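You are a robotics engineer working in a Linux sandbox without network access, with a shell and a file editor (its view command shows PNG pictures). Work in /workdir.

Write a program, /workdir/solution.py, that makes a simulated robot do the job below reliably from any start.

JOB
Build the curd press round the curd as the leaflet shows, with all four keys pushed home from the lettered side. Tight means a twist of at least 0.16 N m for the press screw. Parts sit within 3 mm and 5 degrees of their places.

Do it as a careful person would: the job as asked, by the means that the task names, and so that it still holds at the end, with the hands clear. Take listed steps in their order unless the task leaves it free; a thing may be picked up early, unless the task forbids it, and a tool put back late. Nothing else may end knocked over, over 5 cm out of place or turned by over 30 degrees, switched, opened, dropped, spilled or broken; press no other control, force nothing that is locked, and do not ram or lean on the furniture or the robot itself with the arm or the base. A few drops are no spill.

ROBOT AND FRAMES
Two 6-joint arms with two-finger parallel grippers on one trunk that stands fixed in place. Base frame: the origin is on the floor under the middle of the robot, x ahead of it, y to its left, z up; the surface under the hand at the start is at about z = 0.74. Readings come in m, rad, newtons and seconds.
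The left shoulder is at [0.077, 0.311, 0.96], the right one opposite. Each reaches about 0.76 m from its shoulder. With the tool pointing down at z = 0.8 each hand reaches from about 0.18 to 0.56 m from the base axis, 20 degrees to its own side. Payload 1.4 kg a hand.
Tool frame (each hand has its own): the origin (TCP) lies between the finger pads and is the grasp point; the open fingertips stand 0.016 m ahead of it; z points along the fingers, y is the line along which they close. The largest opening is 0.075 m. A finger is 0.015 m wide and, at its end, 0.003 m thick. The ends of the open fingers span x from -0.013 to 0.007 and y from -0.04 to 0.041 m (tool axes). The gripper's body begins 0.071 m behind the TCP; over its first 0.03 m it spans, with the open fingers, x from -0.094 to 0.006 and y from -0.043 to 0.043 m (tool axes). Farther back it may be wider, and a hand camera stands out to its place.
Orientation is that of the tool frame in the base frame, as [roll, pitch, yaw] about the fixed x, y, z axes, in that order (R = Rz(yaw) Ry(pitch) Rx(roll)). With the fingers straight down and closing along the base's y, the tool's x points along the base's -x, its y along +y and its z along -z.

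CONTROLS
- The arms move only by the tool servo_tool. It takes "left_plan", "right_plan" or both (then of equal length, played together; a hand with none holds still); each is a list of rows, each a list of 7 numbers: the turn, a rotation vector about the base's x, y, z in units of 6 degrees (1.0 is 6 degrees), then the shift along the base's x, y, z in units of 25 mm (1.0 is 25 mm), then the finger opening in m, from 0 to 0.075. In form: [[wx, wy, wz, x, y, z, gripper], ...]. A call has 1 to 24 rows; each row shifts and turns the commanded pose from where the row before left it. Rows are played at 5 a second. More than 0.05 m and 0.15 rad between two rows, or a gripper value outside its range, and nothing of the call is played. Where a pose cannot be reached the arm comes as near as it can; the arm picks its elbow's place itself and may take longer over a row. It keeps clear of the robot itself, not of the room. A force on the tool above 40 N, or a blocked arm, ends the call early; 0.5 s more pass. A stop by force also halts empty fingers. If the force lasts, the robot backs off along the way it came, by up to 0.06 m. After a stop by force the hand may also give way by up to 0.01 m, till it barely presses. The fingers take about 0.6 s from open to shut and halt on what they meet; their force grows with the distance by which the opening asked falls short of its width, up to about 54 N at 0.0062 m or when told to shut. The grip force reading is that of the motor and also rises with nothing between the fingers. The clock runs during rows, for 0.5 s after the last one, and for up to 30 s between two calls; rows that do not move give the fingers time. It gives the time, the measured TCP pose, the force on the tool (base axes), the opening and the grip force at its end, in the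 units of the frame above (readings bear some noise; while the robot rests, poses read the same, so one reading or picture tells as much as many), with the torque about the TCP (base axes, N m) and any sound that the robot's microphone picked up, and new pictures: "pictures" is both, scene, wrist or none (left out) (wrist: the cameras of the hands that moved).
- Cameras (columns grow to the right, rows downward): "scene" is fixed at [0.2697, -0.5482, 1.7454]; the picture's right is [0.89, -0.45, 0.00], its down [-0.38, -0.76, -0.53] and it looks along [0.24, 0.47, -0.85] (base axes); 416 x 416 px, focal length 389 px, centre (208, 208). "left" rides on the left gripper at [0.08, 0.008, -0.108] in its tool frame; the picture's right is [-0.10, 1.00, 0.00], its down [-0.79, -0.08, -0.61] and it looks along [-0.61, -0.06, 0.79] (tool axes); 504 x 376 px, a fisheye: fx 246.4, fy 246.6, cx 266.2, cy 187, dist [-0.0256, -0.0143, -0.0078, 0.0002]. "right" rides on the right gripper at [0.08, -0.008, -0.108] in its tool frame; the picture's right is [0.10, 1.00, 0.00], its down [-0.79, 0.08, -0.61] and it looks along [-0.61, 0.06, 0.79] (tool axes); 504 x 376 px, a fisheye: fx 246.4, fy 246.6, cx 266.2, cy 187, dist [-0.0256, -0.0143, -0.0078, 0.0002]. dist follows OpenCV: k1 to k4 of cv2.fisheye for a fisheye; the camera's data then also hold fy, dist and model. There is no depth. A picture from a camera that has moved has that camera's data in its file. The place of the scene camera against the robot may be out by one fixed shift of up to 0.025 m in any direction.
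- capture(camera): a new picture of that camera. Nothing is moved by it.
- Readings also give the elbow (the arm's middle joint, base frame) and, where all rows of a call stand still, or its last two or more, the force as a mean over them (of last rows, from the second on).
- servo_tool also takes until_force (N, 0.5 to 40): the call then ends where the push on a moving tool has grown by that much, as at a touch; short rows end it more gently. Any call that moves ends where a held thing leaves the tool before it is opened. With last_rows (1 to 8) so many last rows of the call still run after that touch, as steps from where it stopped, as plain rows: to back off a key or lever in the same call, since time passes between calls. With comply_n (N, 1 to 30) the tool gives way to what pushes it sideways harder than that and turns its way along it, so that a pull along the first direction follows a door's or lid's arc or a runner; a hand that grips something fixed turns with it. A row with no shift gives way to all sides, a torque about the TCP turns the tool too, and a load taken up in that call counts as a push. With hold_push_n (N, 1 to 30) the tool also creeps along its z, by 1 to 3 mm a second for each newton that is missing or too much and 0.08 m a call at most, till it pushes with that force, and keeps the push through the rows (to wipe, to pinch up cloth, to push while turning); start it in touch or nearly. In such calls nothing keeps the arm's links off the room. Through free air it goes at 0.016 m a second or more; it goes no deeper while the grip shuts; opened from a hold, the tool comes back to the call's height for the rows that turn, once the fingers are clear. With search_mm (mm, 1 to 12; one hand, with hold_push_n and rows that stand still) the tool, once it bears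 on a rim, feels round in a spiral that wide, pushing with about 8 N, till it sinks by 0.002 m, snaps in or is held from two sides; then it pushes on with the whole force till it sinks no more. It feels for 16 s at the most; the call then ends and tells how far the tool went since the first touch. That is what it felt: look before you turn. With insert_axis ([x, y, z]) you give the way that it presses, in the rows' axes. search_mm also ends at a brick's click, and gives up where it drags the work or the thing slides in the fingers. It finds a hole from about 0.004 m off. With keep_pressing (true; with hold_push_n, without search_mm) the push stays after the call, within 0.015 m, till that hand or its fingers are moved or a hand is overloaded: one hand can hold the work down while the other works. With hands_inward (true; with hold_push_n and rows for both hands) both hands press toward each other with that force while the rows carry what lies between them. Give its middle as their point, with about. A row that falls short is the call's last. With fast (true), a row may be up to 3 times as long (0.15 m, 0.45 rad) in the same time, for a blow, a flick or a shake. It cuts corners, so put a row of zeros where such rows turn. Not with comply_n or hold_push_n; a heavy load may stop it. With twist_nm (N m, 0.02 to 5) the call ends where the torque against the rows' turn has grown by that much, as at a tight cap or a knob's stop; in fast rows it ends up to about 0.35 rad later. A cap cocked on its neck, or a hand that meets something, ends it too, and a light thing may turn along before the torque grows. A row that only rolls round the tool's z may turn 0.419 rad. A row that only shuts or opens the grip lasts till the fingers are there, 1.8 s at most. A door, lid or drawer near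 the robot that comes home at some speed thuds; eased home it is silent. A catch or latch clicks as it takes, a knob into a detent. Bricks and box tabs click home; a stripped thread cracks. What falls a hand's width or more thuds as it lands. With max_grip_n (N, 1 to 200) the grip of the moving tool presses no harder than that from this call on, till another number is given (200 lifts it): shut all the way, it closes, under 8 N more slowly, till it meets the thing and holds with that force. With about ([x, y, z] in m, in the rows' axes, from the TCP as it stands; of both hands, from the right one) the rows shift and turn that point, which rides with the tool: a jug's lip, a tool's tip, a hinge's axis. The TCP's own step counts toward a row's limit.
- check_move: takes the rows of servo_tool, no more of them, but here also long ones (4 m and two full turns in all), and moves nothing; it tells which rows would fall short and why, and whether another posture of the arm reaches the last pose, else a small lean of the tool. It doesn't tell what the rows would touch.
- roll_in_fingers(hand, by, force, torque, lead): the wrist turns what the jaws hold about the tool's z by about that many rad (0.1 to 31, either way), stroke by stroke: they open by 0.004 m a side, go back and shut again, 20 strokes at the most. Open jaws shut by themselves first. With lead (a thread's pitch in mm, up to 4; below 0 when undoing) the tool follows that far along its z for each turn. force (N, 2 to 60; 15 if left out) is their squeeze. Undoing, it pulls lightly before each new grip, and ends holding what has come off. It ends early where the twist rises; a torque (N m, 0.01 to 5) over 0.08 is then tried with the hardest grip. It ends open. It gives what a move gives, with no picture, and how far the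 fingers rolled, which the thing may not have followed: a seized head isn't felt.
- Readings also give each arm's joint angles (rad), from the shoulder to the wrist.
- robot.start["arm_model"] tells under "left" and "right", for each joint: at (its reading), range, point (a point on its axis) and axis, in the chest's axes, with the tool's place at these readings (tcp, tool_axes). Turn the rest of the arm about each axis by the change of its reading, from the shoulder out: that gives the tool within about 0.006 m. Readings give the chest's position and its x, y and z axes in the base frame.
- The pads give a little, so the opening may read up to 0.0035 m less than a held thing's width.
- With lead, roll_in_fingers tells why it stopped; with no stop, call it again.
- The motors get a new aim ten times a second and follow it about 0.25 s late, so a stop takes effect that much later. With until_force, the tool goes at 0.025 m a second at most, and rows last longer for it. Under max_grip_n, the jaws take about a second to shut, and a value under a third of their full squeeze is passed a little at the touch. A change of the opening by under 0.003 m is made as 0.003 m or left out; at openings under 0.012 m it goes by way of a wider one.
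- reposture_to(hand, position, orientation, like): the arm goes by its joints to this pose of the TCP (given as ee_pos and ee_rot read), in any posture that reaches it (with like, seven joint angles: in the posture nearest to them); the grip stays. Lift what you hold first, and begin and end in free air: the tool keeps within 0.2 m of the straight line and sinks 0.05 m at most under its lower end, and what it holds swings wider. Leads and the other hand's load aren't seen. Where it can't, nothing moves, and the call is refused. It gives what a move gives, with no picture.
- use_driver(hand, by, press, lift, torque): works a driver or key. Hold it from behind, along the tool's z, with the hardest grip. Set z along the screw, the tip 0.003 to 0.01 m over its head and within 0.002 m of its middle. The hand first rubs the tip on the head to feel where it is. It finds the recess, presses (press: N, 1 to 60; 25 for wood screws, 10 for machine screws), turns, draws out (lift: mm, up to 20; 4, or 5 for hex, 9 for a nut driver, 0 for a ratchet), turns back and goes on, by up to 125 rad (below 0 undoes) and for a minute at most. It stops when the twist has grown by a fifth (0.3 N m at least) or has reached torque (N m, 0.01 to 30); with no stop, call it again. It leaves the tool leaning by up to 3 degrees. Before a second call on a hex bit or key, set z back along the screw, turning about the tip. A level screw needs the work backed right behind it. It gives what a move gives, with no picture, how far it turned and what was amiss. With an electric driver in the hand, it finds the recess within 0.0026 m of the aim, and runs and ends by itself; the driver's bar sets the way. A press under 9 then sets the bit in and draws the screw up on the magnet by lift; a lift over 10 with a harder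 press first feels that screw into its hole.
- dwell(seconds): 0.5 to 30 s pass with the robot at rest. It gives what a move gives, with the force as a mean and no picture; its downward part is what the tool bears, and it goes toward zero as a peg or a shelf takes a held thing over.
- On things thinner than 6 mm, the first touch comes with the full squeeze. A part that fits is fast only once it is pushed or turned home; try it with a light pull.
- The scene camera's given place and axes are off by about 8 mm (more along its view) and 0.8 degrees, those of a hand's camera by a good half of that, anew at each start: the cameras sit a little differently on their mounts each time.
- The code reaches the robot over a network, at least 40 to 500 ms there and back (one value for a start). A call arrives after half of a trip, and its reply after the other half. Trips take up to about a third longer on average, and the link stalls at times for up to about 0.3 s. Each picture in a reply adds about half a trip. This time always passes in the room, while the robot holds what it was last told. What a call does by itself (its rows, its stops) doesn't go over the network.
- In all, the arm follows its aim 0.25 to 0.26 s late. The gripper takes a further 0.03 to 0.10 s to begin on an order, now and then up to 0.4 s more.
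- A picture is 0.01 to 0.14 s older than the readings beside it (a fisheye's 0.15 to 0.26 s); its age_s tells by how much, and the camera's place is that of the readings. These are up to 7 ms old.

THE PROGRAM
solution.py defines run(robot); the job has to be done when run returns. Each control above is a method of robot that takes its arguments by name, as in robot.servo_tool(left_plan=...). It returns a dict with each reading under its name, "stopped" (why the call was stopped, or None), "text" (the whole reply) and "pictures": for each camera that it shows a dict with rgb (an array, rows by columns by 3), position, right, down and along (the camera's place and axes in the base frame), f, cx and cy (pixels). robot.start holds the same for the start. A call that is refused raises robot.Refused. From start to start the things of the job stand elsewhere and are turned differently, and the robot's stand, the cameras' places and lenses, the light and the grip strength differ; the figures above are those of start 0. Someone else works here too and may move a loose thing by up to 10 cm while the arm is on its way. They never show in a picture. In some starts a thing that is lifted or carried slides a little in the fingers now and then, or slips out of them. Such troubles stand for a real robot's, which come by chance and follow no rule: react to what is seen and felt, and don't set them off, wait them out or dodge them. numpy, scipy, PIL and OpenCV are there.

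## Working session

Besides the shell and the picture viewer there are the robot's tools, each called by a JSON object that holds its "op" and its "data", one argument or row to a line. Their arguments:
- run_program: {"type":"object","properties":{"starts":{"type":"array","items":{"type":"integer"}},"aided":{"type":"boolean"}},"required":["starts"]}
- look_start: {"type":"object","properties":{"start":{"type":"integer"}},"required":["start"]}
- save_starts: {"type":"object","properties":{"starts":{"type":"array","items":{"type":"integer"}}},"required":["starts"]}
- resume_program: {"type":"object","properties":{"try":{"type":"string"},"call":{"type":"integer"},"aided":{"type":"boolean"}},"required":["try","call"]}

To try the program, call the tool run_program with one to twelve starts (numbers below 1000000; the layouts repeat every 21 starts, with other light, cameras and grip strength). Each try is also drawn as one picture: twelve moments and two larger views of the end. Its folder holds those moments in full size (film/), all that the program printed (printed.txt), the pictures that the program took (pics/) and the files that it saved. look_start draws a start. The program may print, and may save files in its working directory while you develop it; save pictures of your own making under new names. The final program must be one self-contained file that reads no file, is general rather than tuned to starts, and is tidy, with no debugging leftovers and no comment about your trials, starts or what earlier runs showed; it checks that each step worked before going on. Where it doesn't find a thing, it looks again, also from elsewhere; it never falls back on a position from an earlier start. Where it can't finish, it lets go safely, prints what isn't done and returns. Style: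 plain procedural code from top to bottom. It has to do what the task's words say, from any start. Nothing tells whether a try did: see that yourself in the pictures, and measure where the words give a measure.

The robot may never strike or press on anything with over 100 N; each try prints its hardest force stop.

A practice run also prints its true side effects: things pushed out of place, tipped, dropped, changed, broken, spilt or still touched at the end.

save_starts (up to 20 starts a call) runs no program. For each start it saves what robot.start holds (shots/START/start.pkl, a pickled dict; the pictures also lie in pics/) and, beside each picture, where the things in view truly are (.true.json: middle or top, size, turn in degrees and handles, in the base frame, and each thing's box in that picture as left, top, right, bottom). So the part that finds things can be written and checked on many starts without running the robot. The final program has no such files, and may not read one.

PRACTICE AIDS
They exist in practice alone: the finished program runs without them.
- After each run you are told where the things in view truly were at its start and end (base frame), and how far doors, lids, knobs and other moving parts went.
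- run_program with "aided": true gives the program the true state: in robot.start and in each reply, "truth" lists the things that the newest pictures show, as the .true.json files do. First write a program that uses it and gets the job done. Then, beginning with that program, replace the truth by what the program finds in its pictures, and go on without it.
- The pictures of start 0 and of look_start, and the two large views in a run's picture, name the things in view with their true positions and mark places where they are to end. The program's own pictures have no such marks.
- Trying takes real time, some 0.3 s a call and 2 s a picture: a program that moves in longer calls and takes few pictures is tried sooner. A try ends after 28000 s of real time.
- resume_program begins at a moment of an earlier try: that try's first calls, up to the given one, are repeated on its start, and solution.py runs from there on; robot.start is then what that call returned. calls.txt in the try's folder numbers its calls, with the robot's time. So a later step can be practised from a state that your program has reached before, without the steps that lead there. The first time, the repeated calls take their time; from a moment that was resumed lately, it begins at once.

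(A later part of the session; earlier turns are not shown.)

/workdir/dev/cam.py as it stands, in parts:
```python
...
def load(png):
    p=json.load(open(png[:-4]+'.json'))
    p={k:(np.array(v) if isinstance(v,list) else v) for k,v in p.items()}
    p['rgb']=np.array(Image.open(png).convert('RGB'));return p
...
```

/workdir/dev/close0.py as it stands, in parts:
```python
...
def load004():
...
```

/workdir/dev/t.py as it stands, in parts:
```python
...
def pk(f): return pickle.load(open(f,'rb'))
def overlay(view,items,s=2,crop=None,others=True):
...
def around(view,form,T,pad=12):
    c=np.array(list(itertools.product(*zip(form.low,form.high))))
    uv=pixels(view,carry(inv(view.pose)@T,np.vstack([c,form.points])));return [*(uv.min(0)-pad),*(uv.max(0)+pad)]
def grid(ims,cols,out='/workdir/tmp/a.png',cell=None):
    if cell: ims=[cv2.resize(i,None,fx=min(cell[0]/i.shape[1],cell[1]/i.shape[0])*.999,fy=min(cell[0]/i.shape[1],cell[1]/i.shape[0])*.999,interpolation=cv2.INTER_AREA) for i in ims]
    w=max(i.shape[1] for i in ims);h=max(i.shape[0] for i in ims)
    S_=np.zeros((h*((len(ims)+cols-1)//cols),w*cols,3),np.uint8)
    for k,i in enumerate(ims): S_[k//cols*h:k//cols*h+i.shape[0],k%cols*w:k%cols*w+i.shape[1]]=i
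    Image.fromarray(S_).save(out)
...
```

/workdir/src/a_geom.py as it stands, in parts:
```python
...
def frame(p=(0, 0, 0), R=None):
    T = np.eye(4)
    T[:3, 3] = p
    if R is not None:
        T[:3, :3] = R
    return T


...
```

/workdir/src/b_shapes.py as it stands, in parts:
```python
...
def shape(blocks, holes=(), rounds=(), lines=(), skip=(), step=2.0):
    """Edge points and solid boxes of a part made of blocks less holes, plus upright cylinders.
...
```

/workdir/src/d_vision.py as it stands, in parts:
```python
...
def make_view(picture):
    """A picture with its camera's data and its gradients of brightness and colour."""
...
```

View /workdir/tmp/a.png

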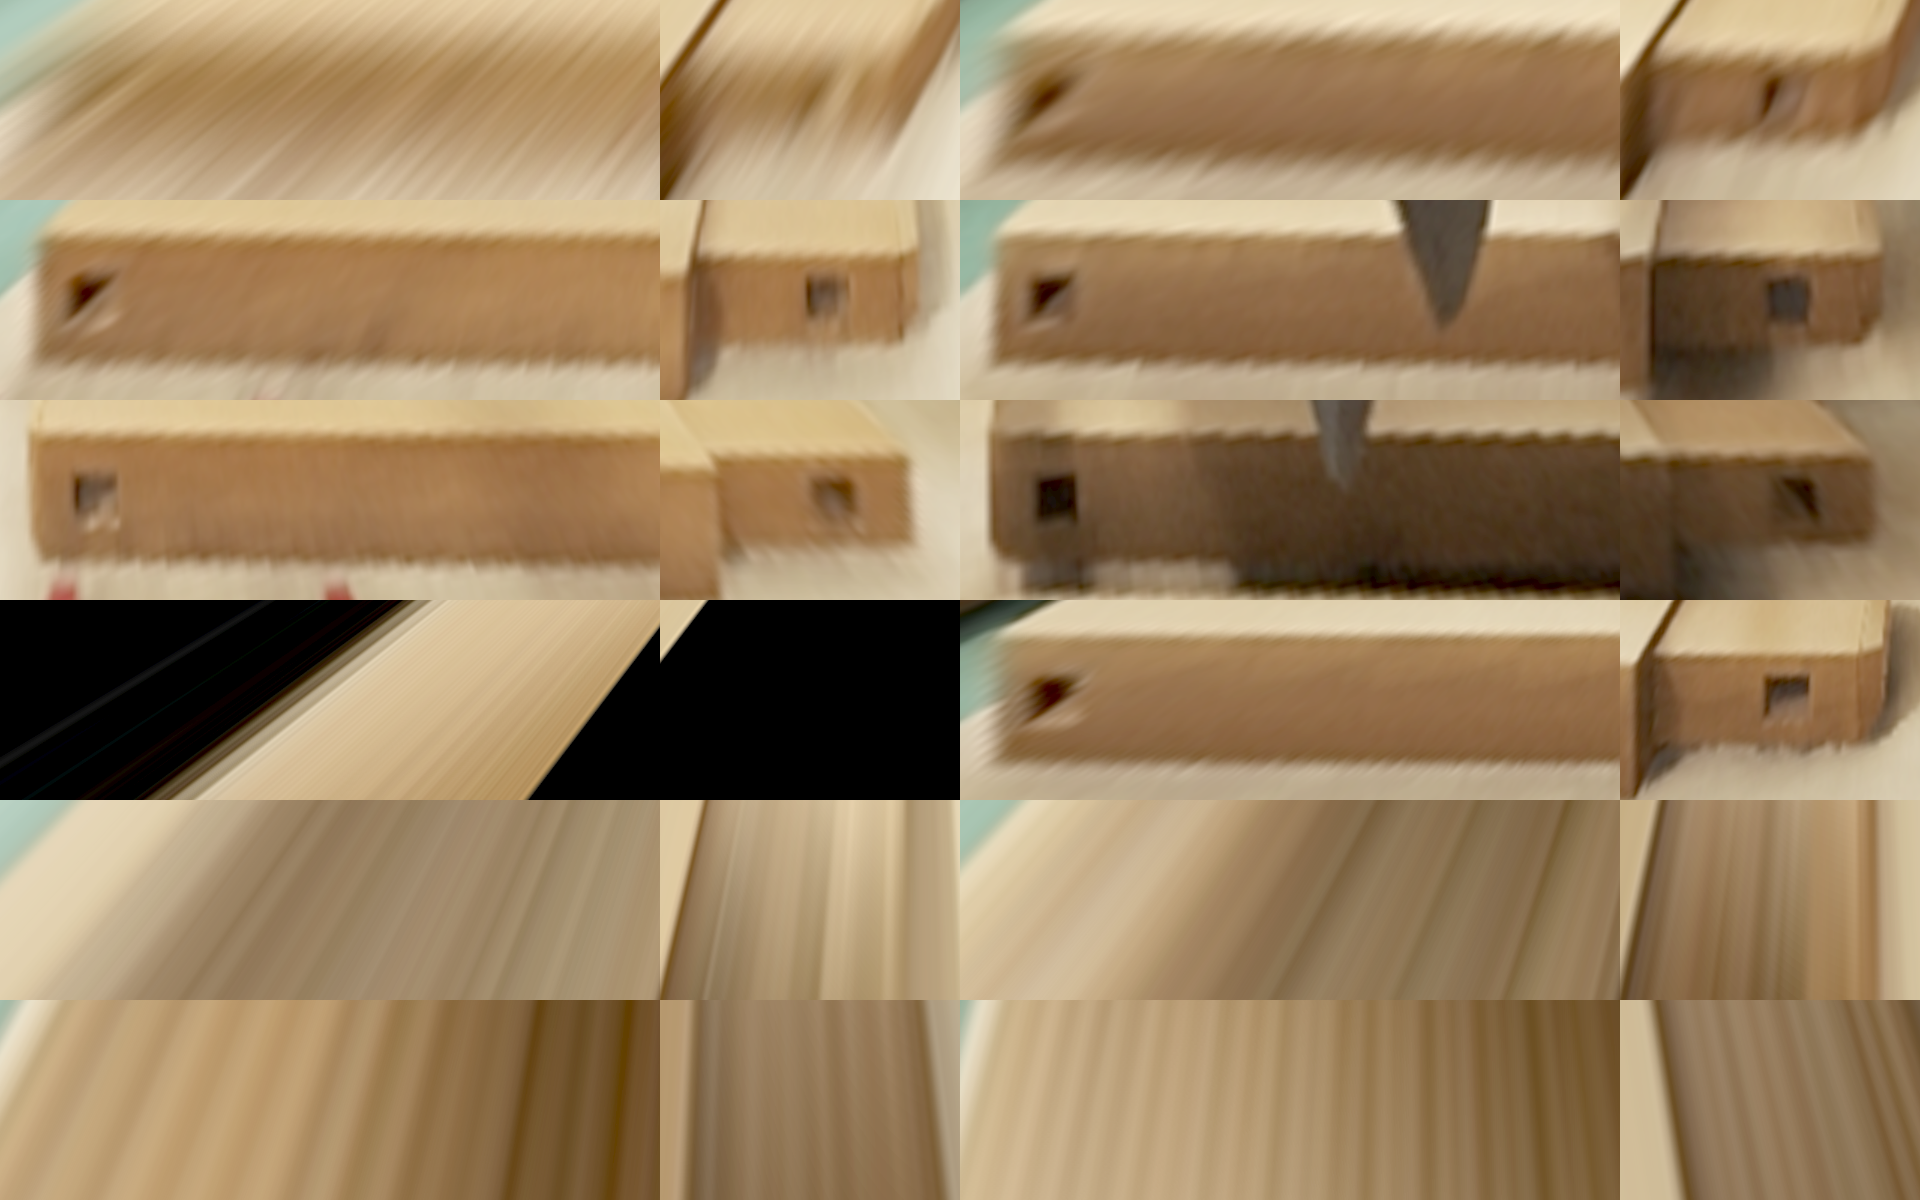

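```bash
cd /workdir; cat > dev/x1.py <<'E'
exec(open('/workdir/dev/t.py').read())
ims=[]
for s in (1,3,5,6,10,13):
    for k in (1,4):
        r=pk(f'runs/006_start{s}/r{k:03d}.pkl');ims.append(np.asarray(r['pictures']['right']['rgb'],np.uint8))
grid(ims,4)
r=pk('runs/006_start6/r004.pkl')
for t in r['truth']: print(t)
E
python3 dev/x1.py
```

```text
{'name': 'press base', 'centre': [0.572, -0.02, 0.762], 'size': [0.27, 0.13, 0.045], 'yaw': 7.0, 'tilt': 0, 'foot_top_z': [0.74, 0.785]}
{'name': 'drain plate', 'centre': [0.481, 0.382, 0.755], 'size': [0.088, 0.057, 0.011], 'yaw': 85.0, 'tilt': 12, 'foot_top_z': [0.74, 0.77]}
{'name': 'curd block', 'centre': [0.365, 0.367, 0.77], 'size': [0.084, 0.054, 0.04], 'yaw': -144.0, 'tilt': 0, 'foot_top_z': [0.75, 0.79]}
{'name': 'grooved board', 'centre': [0.59, 0.3, 0.787], 'size': [0.14, 0.014, 0.074], 'yaw': -90.0, 'tilt': 0, 'foot_top_z': [0.75, 0.824]}
{'name': 'end board', 'centre': [0.59, 0.145, 0.781], 'size': [0.07, 0.01, 0.062], 'yaw': -90.0, 'tilt': 0, 'foot_top_z': [0.75, 0.812]}
{'name': 'press upright', 'centre': [0.551, -0.371, 0.763], 'size': [0.026, 0.026, 0.178], 'yaw': 93.0, 'tilt': 90, 'foot_top_z': [0.75, 0.776]}
{'name': 'grooved board', 'centre': [0.535, 0.3, 0.787], 'size': [0.14, 0.014, 0.074], 'yaw': -90.0, 'tilt': 0, 'foot_top_z': [0.75, 0.824]}
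{'name': 'end board', 'centre': [0.535, 0.145, 0.781], 'size': [0.07, 0.01, 0.062], 'yaw': -90.0, 'tilt': 0, 'foot_top_z': [0.75, 0.812]}
{'name': 'press upright', 'centre': [0.499, -0.366, 0.763], 'size': [0.026, 0.026, 0.178], 'yaw': 93.0, 'tilt': 90, 'foot_top_z': [0.75, 0.776]}
{'name': 'long key', 'centre': [0.432, -0.28, 0.758], 'size': [0.016, 0.016, 0.11], 'yaw': -96.0, 'tilt': 90, 'foot_top_z': [0.75, 0.766]}
{'name': 'long key', 'centre': [0.427, -0.329, 0.758], 'size': [0.016, 0.016, 0.11], 'yaw': -96.0, 'tilt': 90, 'foot_top_z': [0.75, 0.766]}
{'name': 'short key', 'centre': [0.399, -0.377, 0.758], 'size': [0.016, 0.016, 0.064], 'yaw': -96.0, 'tilt': 90, 'foot_top_z': [0.75, 0.766]}
{'name': 'short key', 'centre': [0.394, -0.427, 0.758], 'size': [0.016, 0.016, 0.064], 'yaw': -96.0, 'tilt': 90, 'foot_top_z': [0.75, 0.766]}
{'name': 'press follower', 'centre': [0.438, 0.113, 0.765], 'size': [0.088, 0.059, 0.031], 'yaw': -7.0, 'tilt': 0, 'foot_top_z': [0.75, 0.781]}
{'name': 'thrust pad', 'centre': [0.641, 0.167, 0.749], 'size': [0.018, 0.018, 0.019], 'yaw': 90.0, 'tilt': 90, 'foot_top_z': [0.738, 0.759]}
{'name': 'press beam', 'centre': [0.604, -0.413, 0.761], 'size': [0.25, 0.04, 0.022], 'yaw': -96.0, 'tilt': 0, 'foot_top_z': [0.75, 0.772]}
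```

View /workdir/tmp/a.png

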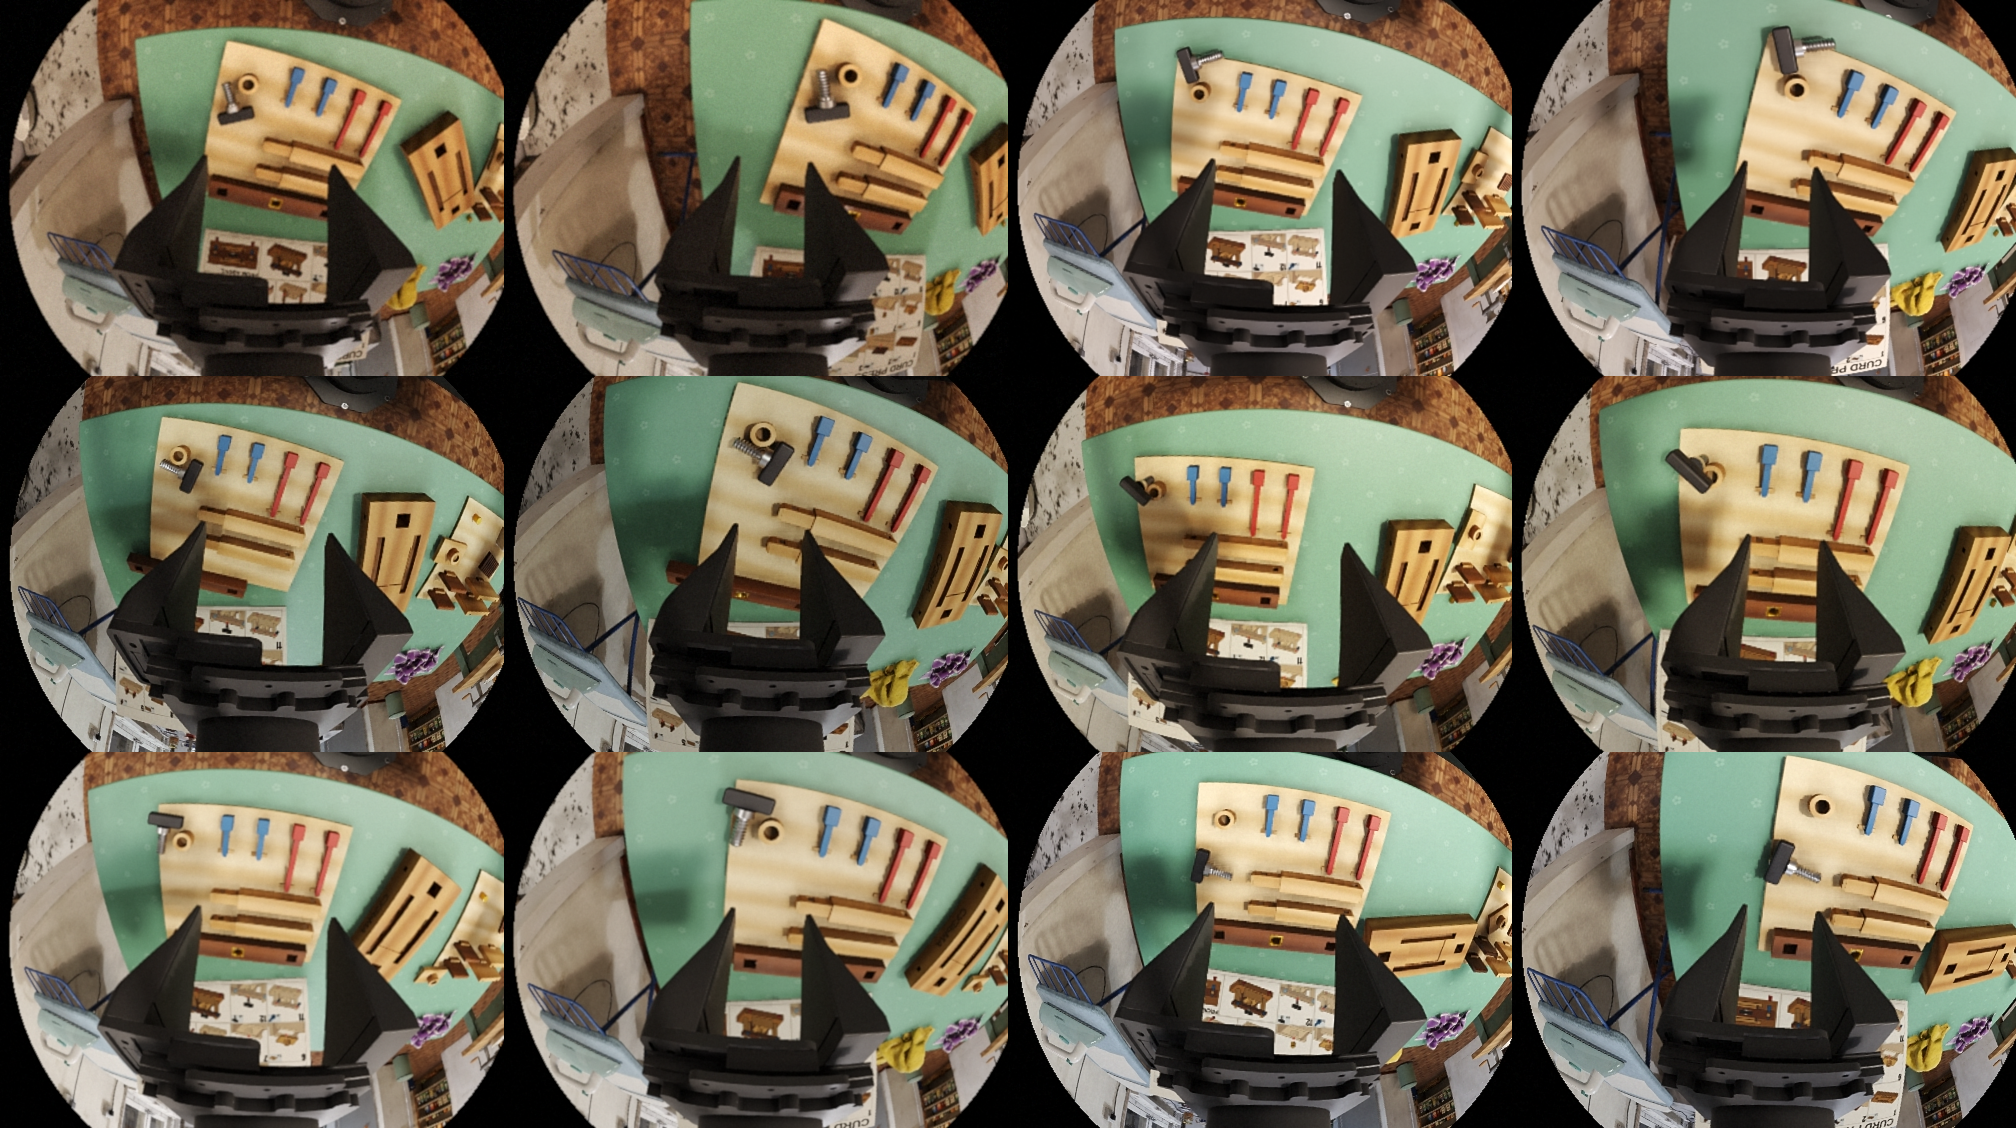

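```bash
cd /workdir; cat > dev/x1.py <<'E'
exec(open('/workdir/dev/t.py').read())
for s in range(20):
    T={}
    for f in glob.glob(f'shots/{s}/**/*.true.json',recursive=True):
        d=json.load(open(f));d=d if isinstance(d,list) else d.get('things',d)
        for t in d: T[(t['name'],tuple(t['centre']))]=t
    out=[]
    for n in ('press base','drain plate','curd block','press follower','thrust pad','press beam','press screw'):
        for (m,c),t in T.items():
            if m==n: out.append(f"{n.split()[-1][:4] if n!='curd block' else 'curd'} {c[0]:.2f},{c[1]:.2f},{c[2]:.3f} y{t['yaw']:.0f}"+(f" T{t['tilt']}" if t['tilt'] else ''))
    print(s,' | '.join(out))
E
python3 dev/x1.py; ls runs/003_start0 runs/003_start0/pics
```

```text
0 base 0.46,-0.00,0.762 y-20 | plat 0.42,0.42,0.755 y-87 | curd 0.33,0.47,0.770 y42 | foll 0.41,0.30,0.765 y-87 | pad 0.35,0.25,0.759 y-32 | beam 0.55,-0.35,0.761 y68
1 base 0.50,0.08,0.762 y44 | plat 0.47,0.47,0.755 y-90 | curd 0.34,0.39,0.770 y3 | foll 0.42,0.27,0.765 y3 | pad 0.64,0.30,0.749 y61 | beam 0.58,-0.28,0.761 y-103
2 base 0.47,-0.05,0.762 y27 | plat 0.49,0.34,0.755 y-95 | curd 0.37,0.37,0.770 y23 | foll 0.40,0.13,0.765 y-25 | pad 0.63,0.11,0.749 y20 | beam 0.61,-0.42,0.761 y-99
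3 base 0.53,0.04,0.762 y18 | plat 0.47,0.42,0.755 y-90 | curd 0.33,0.40,0.767 y-85 T15 | foll 0.45,0.19,0.765 y180 | pad 0.65,0.29,0.749 y-91 T90 | beam 0.60,-0.33,0.761 y-97
4 base 0.51,-0.02,0.762 y-85 | plat 0.47,0.37,0.755 y4 | curd 0.36,0.36,0.770 y-95 | foll 0.49,0.21,0.765 y-66 | pad 0.40,0.17,0.759 y-49 | beam 0.60,-0.34,0.761 y-92
5 base 0.51,-0.05,0.762 y14 | plat 0.48,0.32,0.755 y73 | curd 0.39,0.33,0.770 y-93 | foll 0.47,0.11,0.765 y89 | pad 0.37,0.15,0.759 y73 | beam 0.60,-0.44,0.757 y81 T19
6 base 0.57,-0.02,0.762 y7 | plat 0.48,0.38,0.755 y85 T12 | curd 0.36,0.37,0.770 y-144 | foll 0.44,0.11,0.765 y-7 | beam 0.60,-0.41,0.761 y-96 | scre 0.38,-0.50,0.782 y44
7 base 0.43,0.04,0.762 y32 | plat 0.41,0.46,0.755 y25 | curd 0.30,0.49,0.770 y70 | foll 0.41,0.26,0.765 y164 | pad 0.58,0.30,0.749 y137 | beam 0.53,-0.27,0.761 y-92
8 base 0.45,-0.02,0.762 y-91 | plat 0.42,0.37,0.755 y-87 | curd 0.30,0.42,0.770 y-75 | foll 0.42,0.25,0.765 y-87 | pad 0.37,0.20,0.759 y-3 | beam 0.56,-0.33,0.761 y-89
9 base 0.45,-0.01,0.762 y-11 | plat 0.47,0.41,0.755 y-114 | curd 0.34,0.38,0.770 y-36 | foll 0.41,0.24,0.765 y79 | pad 0.51,0.33,0.759 y-175 | beam 0.60,-0.44,0.761 y-96
10 base 0.50,-0.04,0.762 y-15 | plat 0.44,0.38,0.755 y-74 | curd 0.33,0.37,0.767 y-95 T15 | foll 0.65,0.15,0.761 y95 T11 | pad 0.39,0.17,0.759 y-148 | beam 0.59,-0.33,0.761 y-93
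11 base 0.43,-0.08,0.762 y-164 | plat 0.47,0.32,0.755 y-90 | curd 0.35,0.39,0.768 y107 T10 | foll 0.47,0.20,0.765 y-90 | pad 0.64,0.27,0.749 y92 T90 | beam 0.58,-0.41,0.761 y-104
12 base 0.52,0.06,0.762 y-165 | plat 0.41,0.43,0.755 y-96 | curd 0.28,0.44,0.770 y13 | foll 0.31,0.33,0.765 y-117 | pad 0.57,0.19,0.749 y85 T90 | beam 0.54,-0.29,0.761 y-88
13 base 0.52,0.03,0.762 y103 | plat 0.42,0.42,0.755 y-90 | curd 0.32,0.47,0.770 y-104 | foll 0.41,0.27,0.765 y127 | pad 0.33,0.21,0.759 y-152 | beam 0.54,-0.28,0.761 y-90
14 base 0.48,0.01,0.762 y168 | plat 0.45,0.42,0.755 y-77 | curd 0.36,0.46,0.770 y-87 | foll 0.44,0.29,0.765 y75 | pad 0.63,0.35,0.749 y101 T90 | beam 0.62,-0.37,0.760 y95 T18
15 base 0.51,-0.06,0.762 y6 | plat 0.46,0.38,0.755 y-88 | curd 0.36,0.40,0.770 y-85 | foll 0.46,0.22,0.765 y-43 | pad 0.38,0.30,0.759 y-106 | beam 0.58,-0.33,0.761 y-80
16 base 0.47,-0.01,0.762 y-89 | plat 0.30,0.26,0.755 y156 | curd 0.32,0.41,0.770 y74 | foll 0.42,0.25,0.765 y-89 | pad 0.41,0.17,0.759 y-167 | beam 0.56,-0.35,0.761 y-99
17 base 0.50,-0.08,0.762 y-29 | plat 0.45,0.37,0.755 y-85 | curd 0.37,0.36,0.770 y6 | foll 0.49,0.19,0.765 y-88 | pad 0.40,0.11,0.759 y-8 | beam 0.54,-0.50,0.761 y171
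18 base 0.52,0.08,0.762 y37 | plat 0.51,0.47,0.755 y-90 | curd 0.38,0.36,0.770 y-78 | foll 0.48,0.34,0.765 y-3 | pad 0.52,0.26,0.759 y-10 | beam 0.63,-0.26,0.761 y-97
19 base 0.44,-0.05,0.762 y22 | plat 0.42,0.37,0.755 y-91 | curd 0.31,0.44,0.769 y-53 T10 | foll 0.41,0.28,0.765 y4 | pad 0.31,0.14,0.759 y-77 | beam 0.54,-0.32,0.761 y-82
runs/003_start0:
calls.txt
film
film.png
pics
printed.txt
snap001_right.pkl
snap002_right.pkl
snap003_right.pkl
snap004_right.pkl
snap005_right.pkl
snap006_right.pkl
snap007_right.pkl
snap008_right.pkl
snap009_right.pkl
snap010_right.pkl
snap011_right.pkl
snap012_right.pkl
snap013_right.pkl
snap014_right.pkl
snap015_scene.pkl
solution.py

runs/003_start0/pics:
000_left.json
000_left.png
000_right.json
000_right.png
000_scene.json
000_scene.png
007_right.json
007_right.png
009_right.json
009_right.png
012_right.json
012_right.png
014_right.json
014_right.png
016_right.json
016_right.png
019_right.json
019_right.png
021_right.json
021_right.png
024_right.json
024_right.png
026_right.json
026_right.png
028_right.json
028_right.png
031_right.json
031_right.png
034_right.json
034_right.png
036_right.json
036_right.png
038_right.json
038_right.png
041_scene.json
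041_scene.png
```

```bash
cd /workdir; cat > dev/x1.py <<'E'
__name__='x';exec(open('/workdir/dev/close0.py').read())
V=load004();ims=[]
P=shape([],rounds=[(0,0,9,0,19)])
for i in (14,15,18,21,16,20):
    v=V[i];T=frame([.352,.25,.75]);b=around(v,P,T,30)
    if 0<b[0]<500 and 0<b[1]<370: ims.append(overlay(v,[],6,b))
for s in (1,3,6,10):
  R=[pk(f'runs/006_start{s}/r{k:03d}.pkl') for k in range(1,7)]
  c=[t for r in R for t in r['truth'] if t['name']=='thrust pad'][0]['centre']
  for k in (1,4,5):
    v=make_view(R[k]['pictures']['left']);b=around(v,P,frame(np.array(c)-[0,0,.01]),30)
    if 0<b[0]<500 and 0<b[1]<370: ims.append(overlay(v,[],6,b))
grid(ims,5,cell=(400,400))
ims=[np.array(Image.open(f).convert('RGB')) for f in sorted(glob.glob('runs/003_start0/pics/0*_right.png'))[1:]]
grid(ims,4,out='tmp/b.png')
E
python3 dev/x1.py
```

```text
(no output)
```

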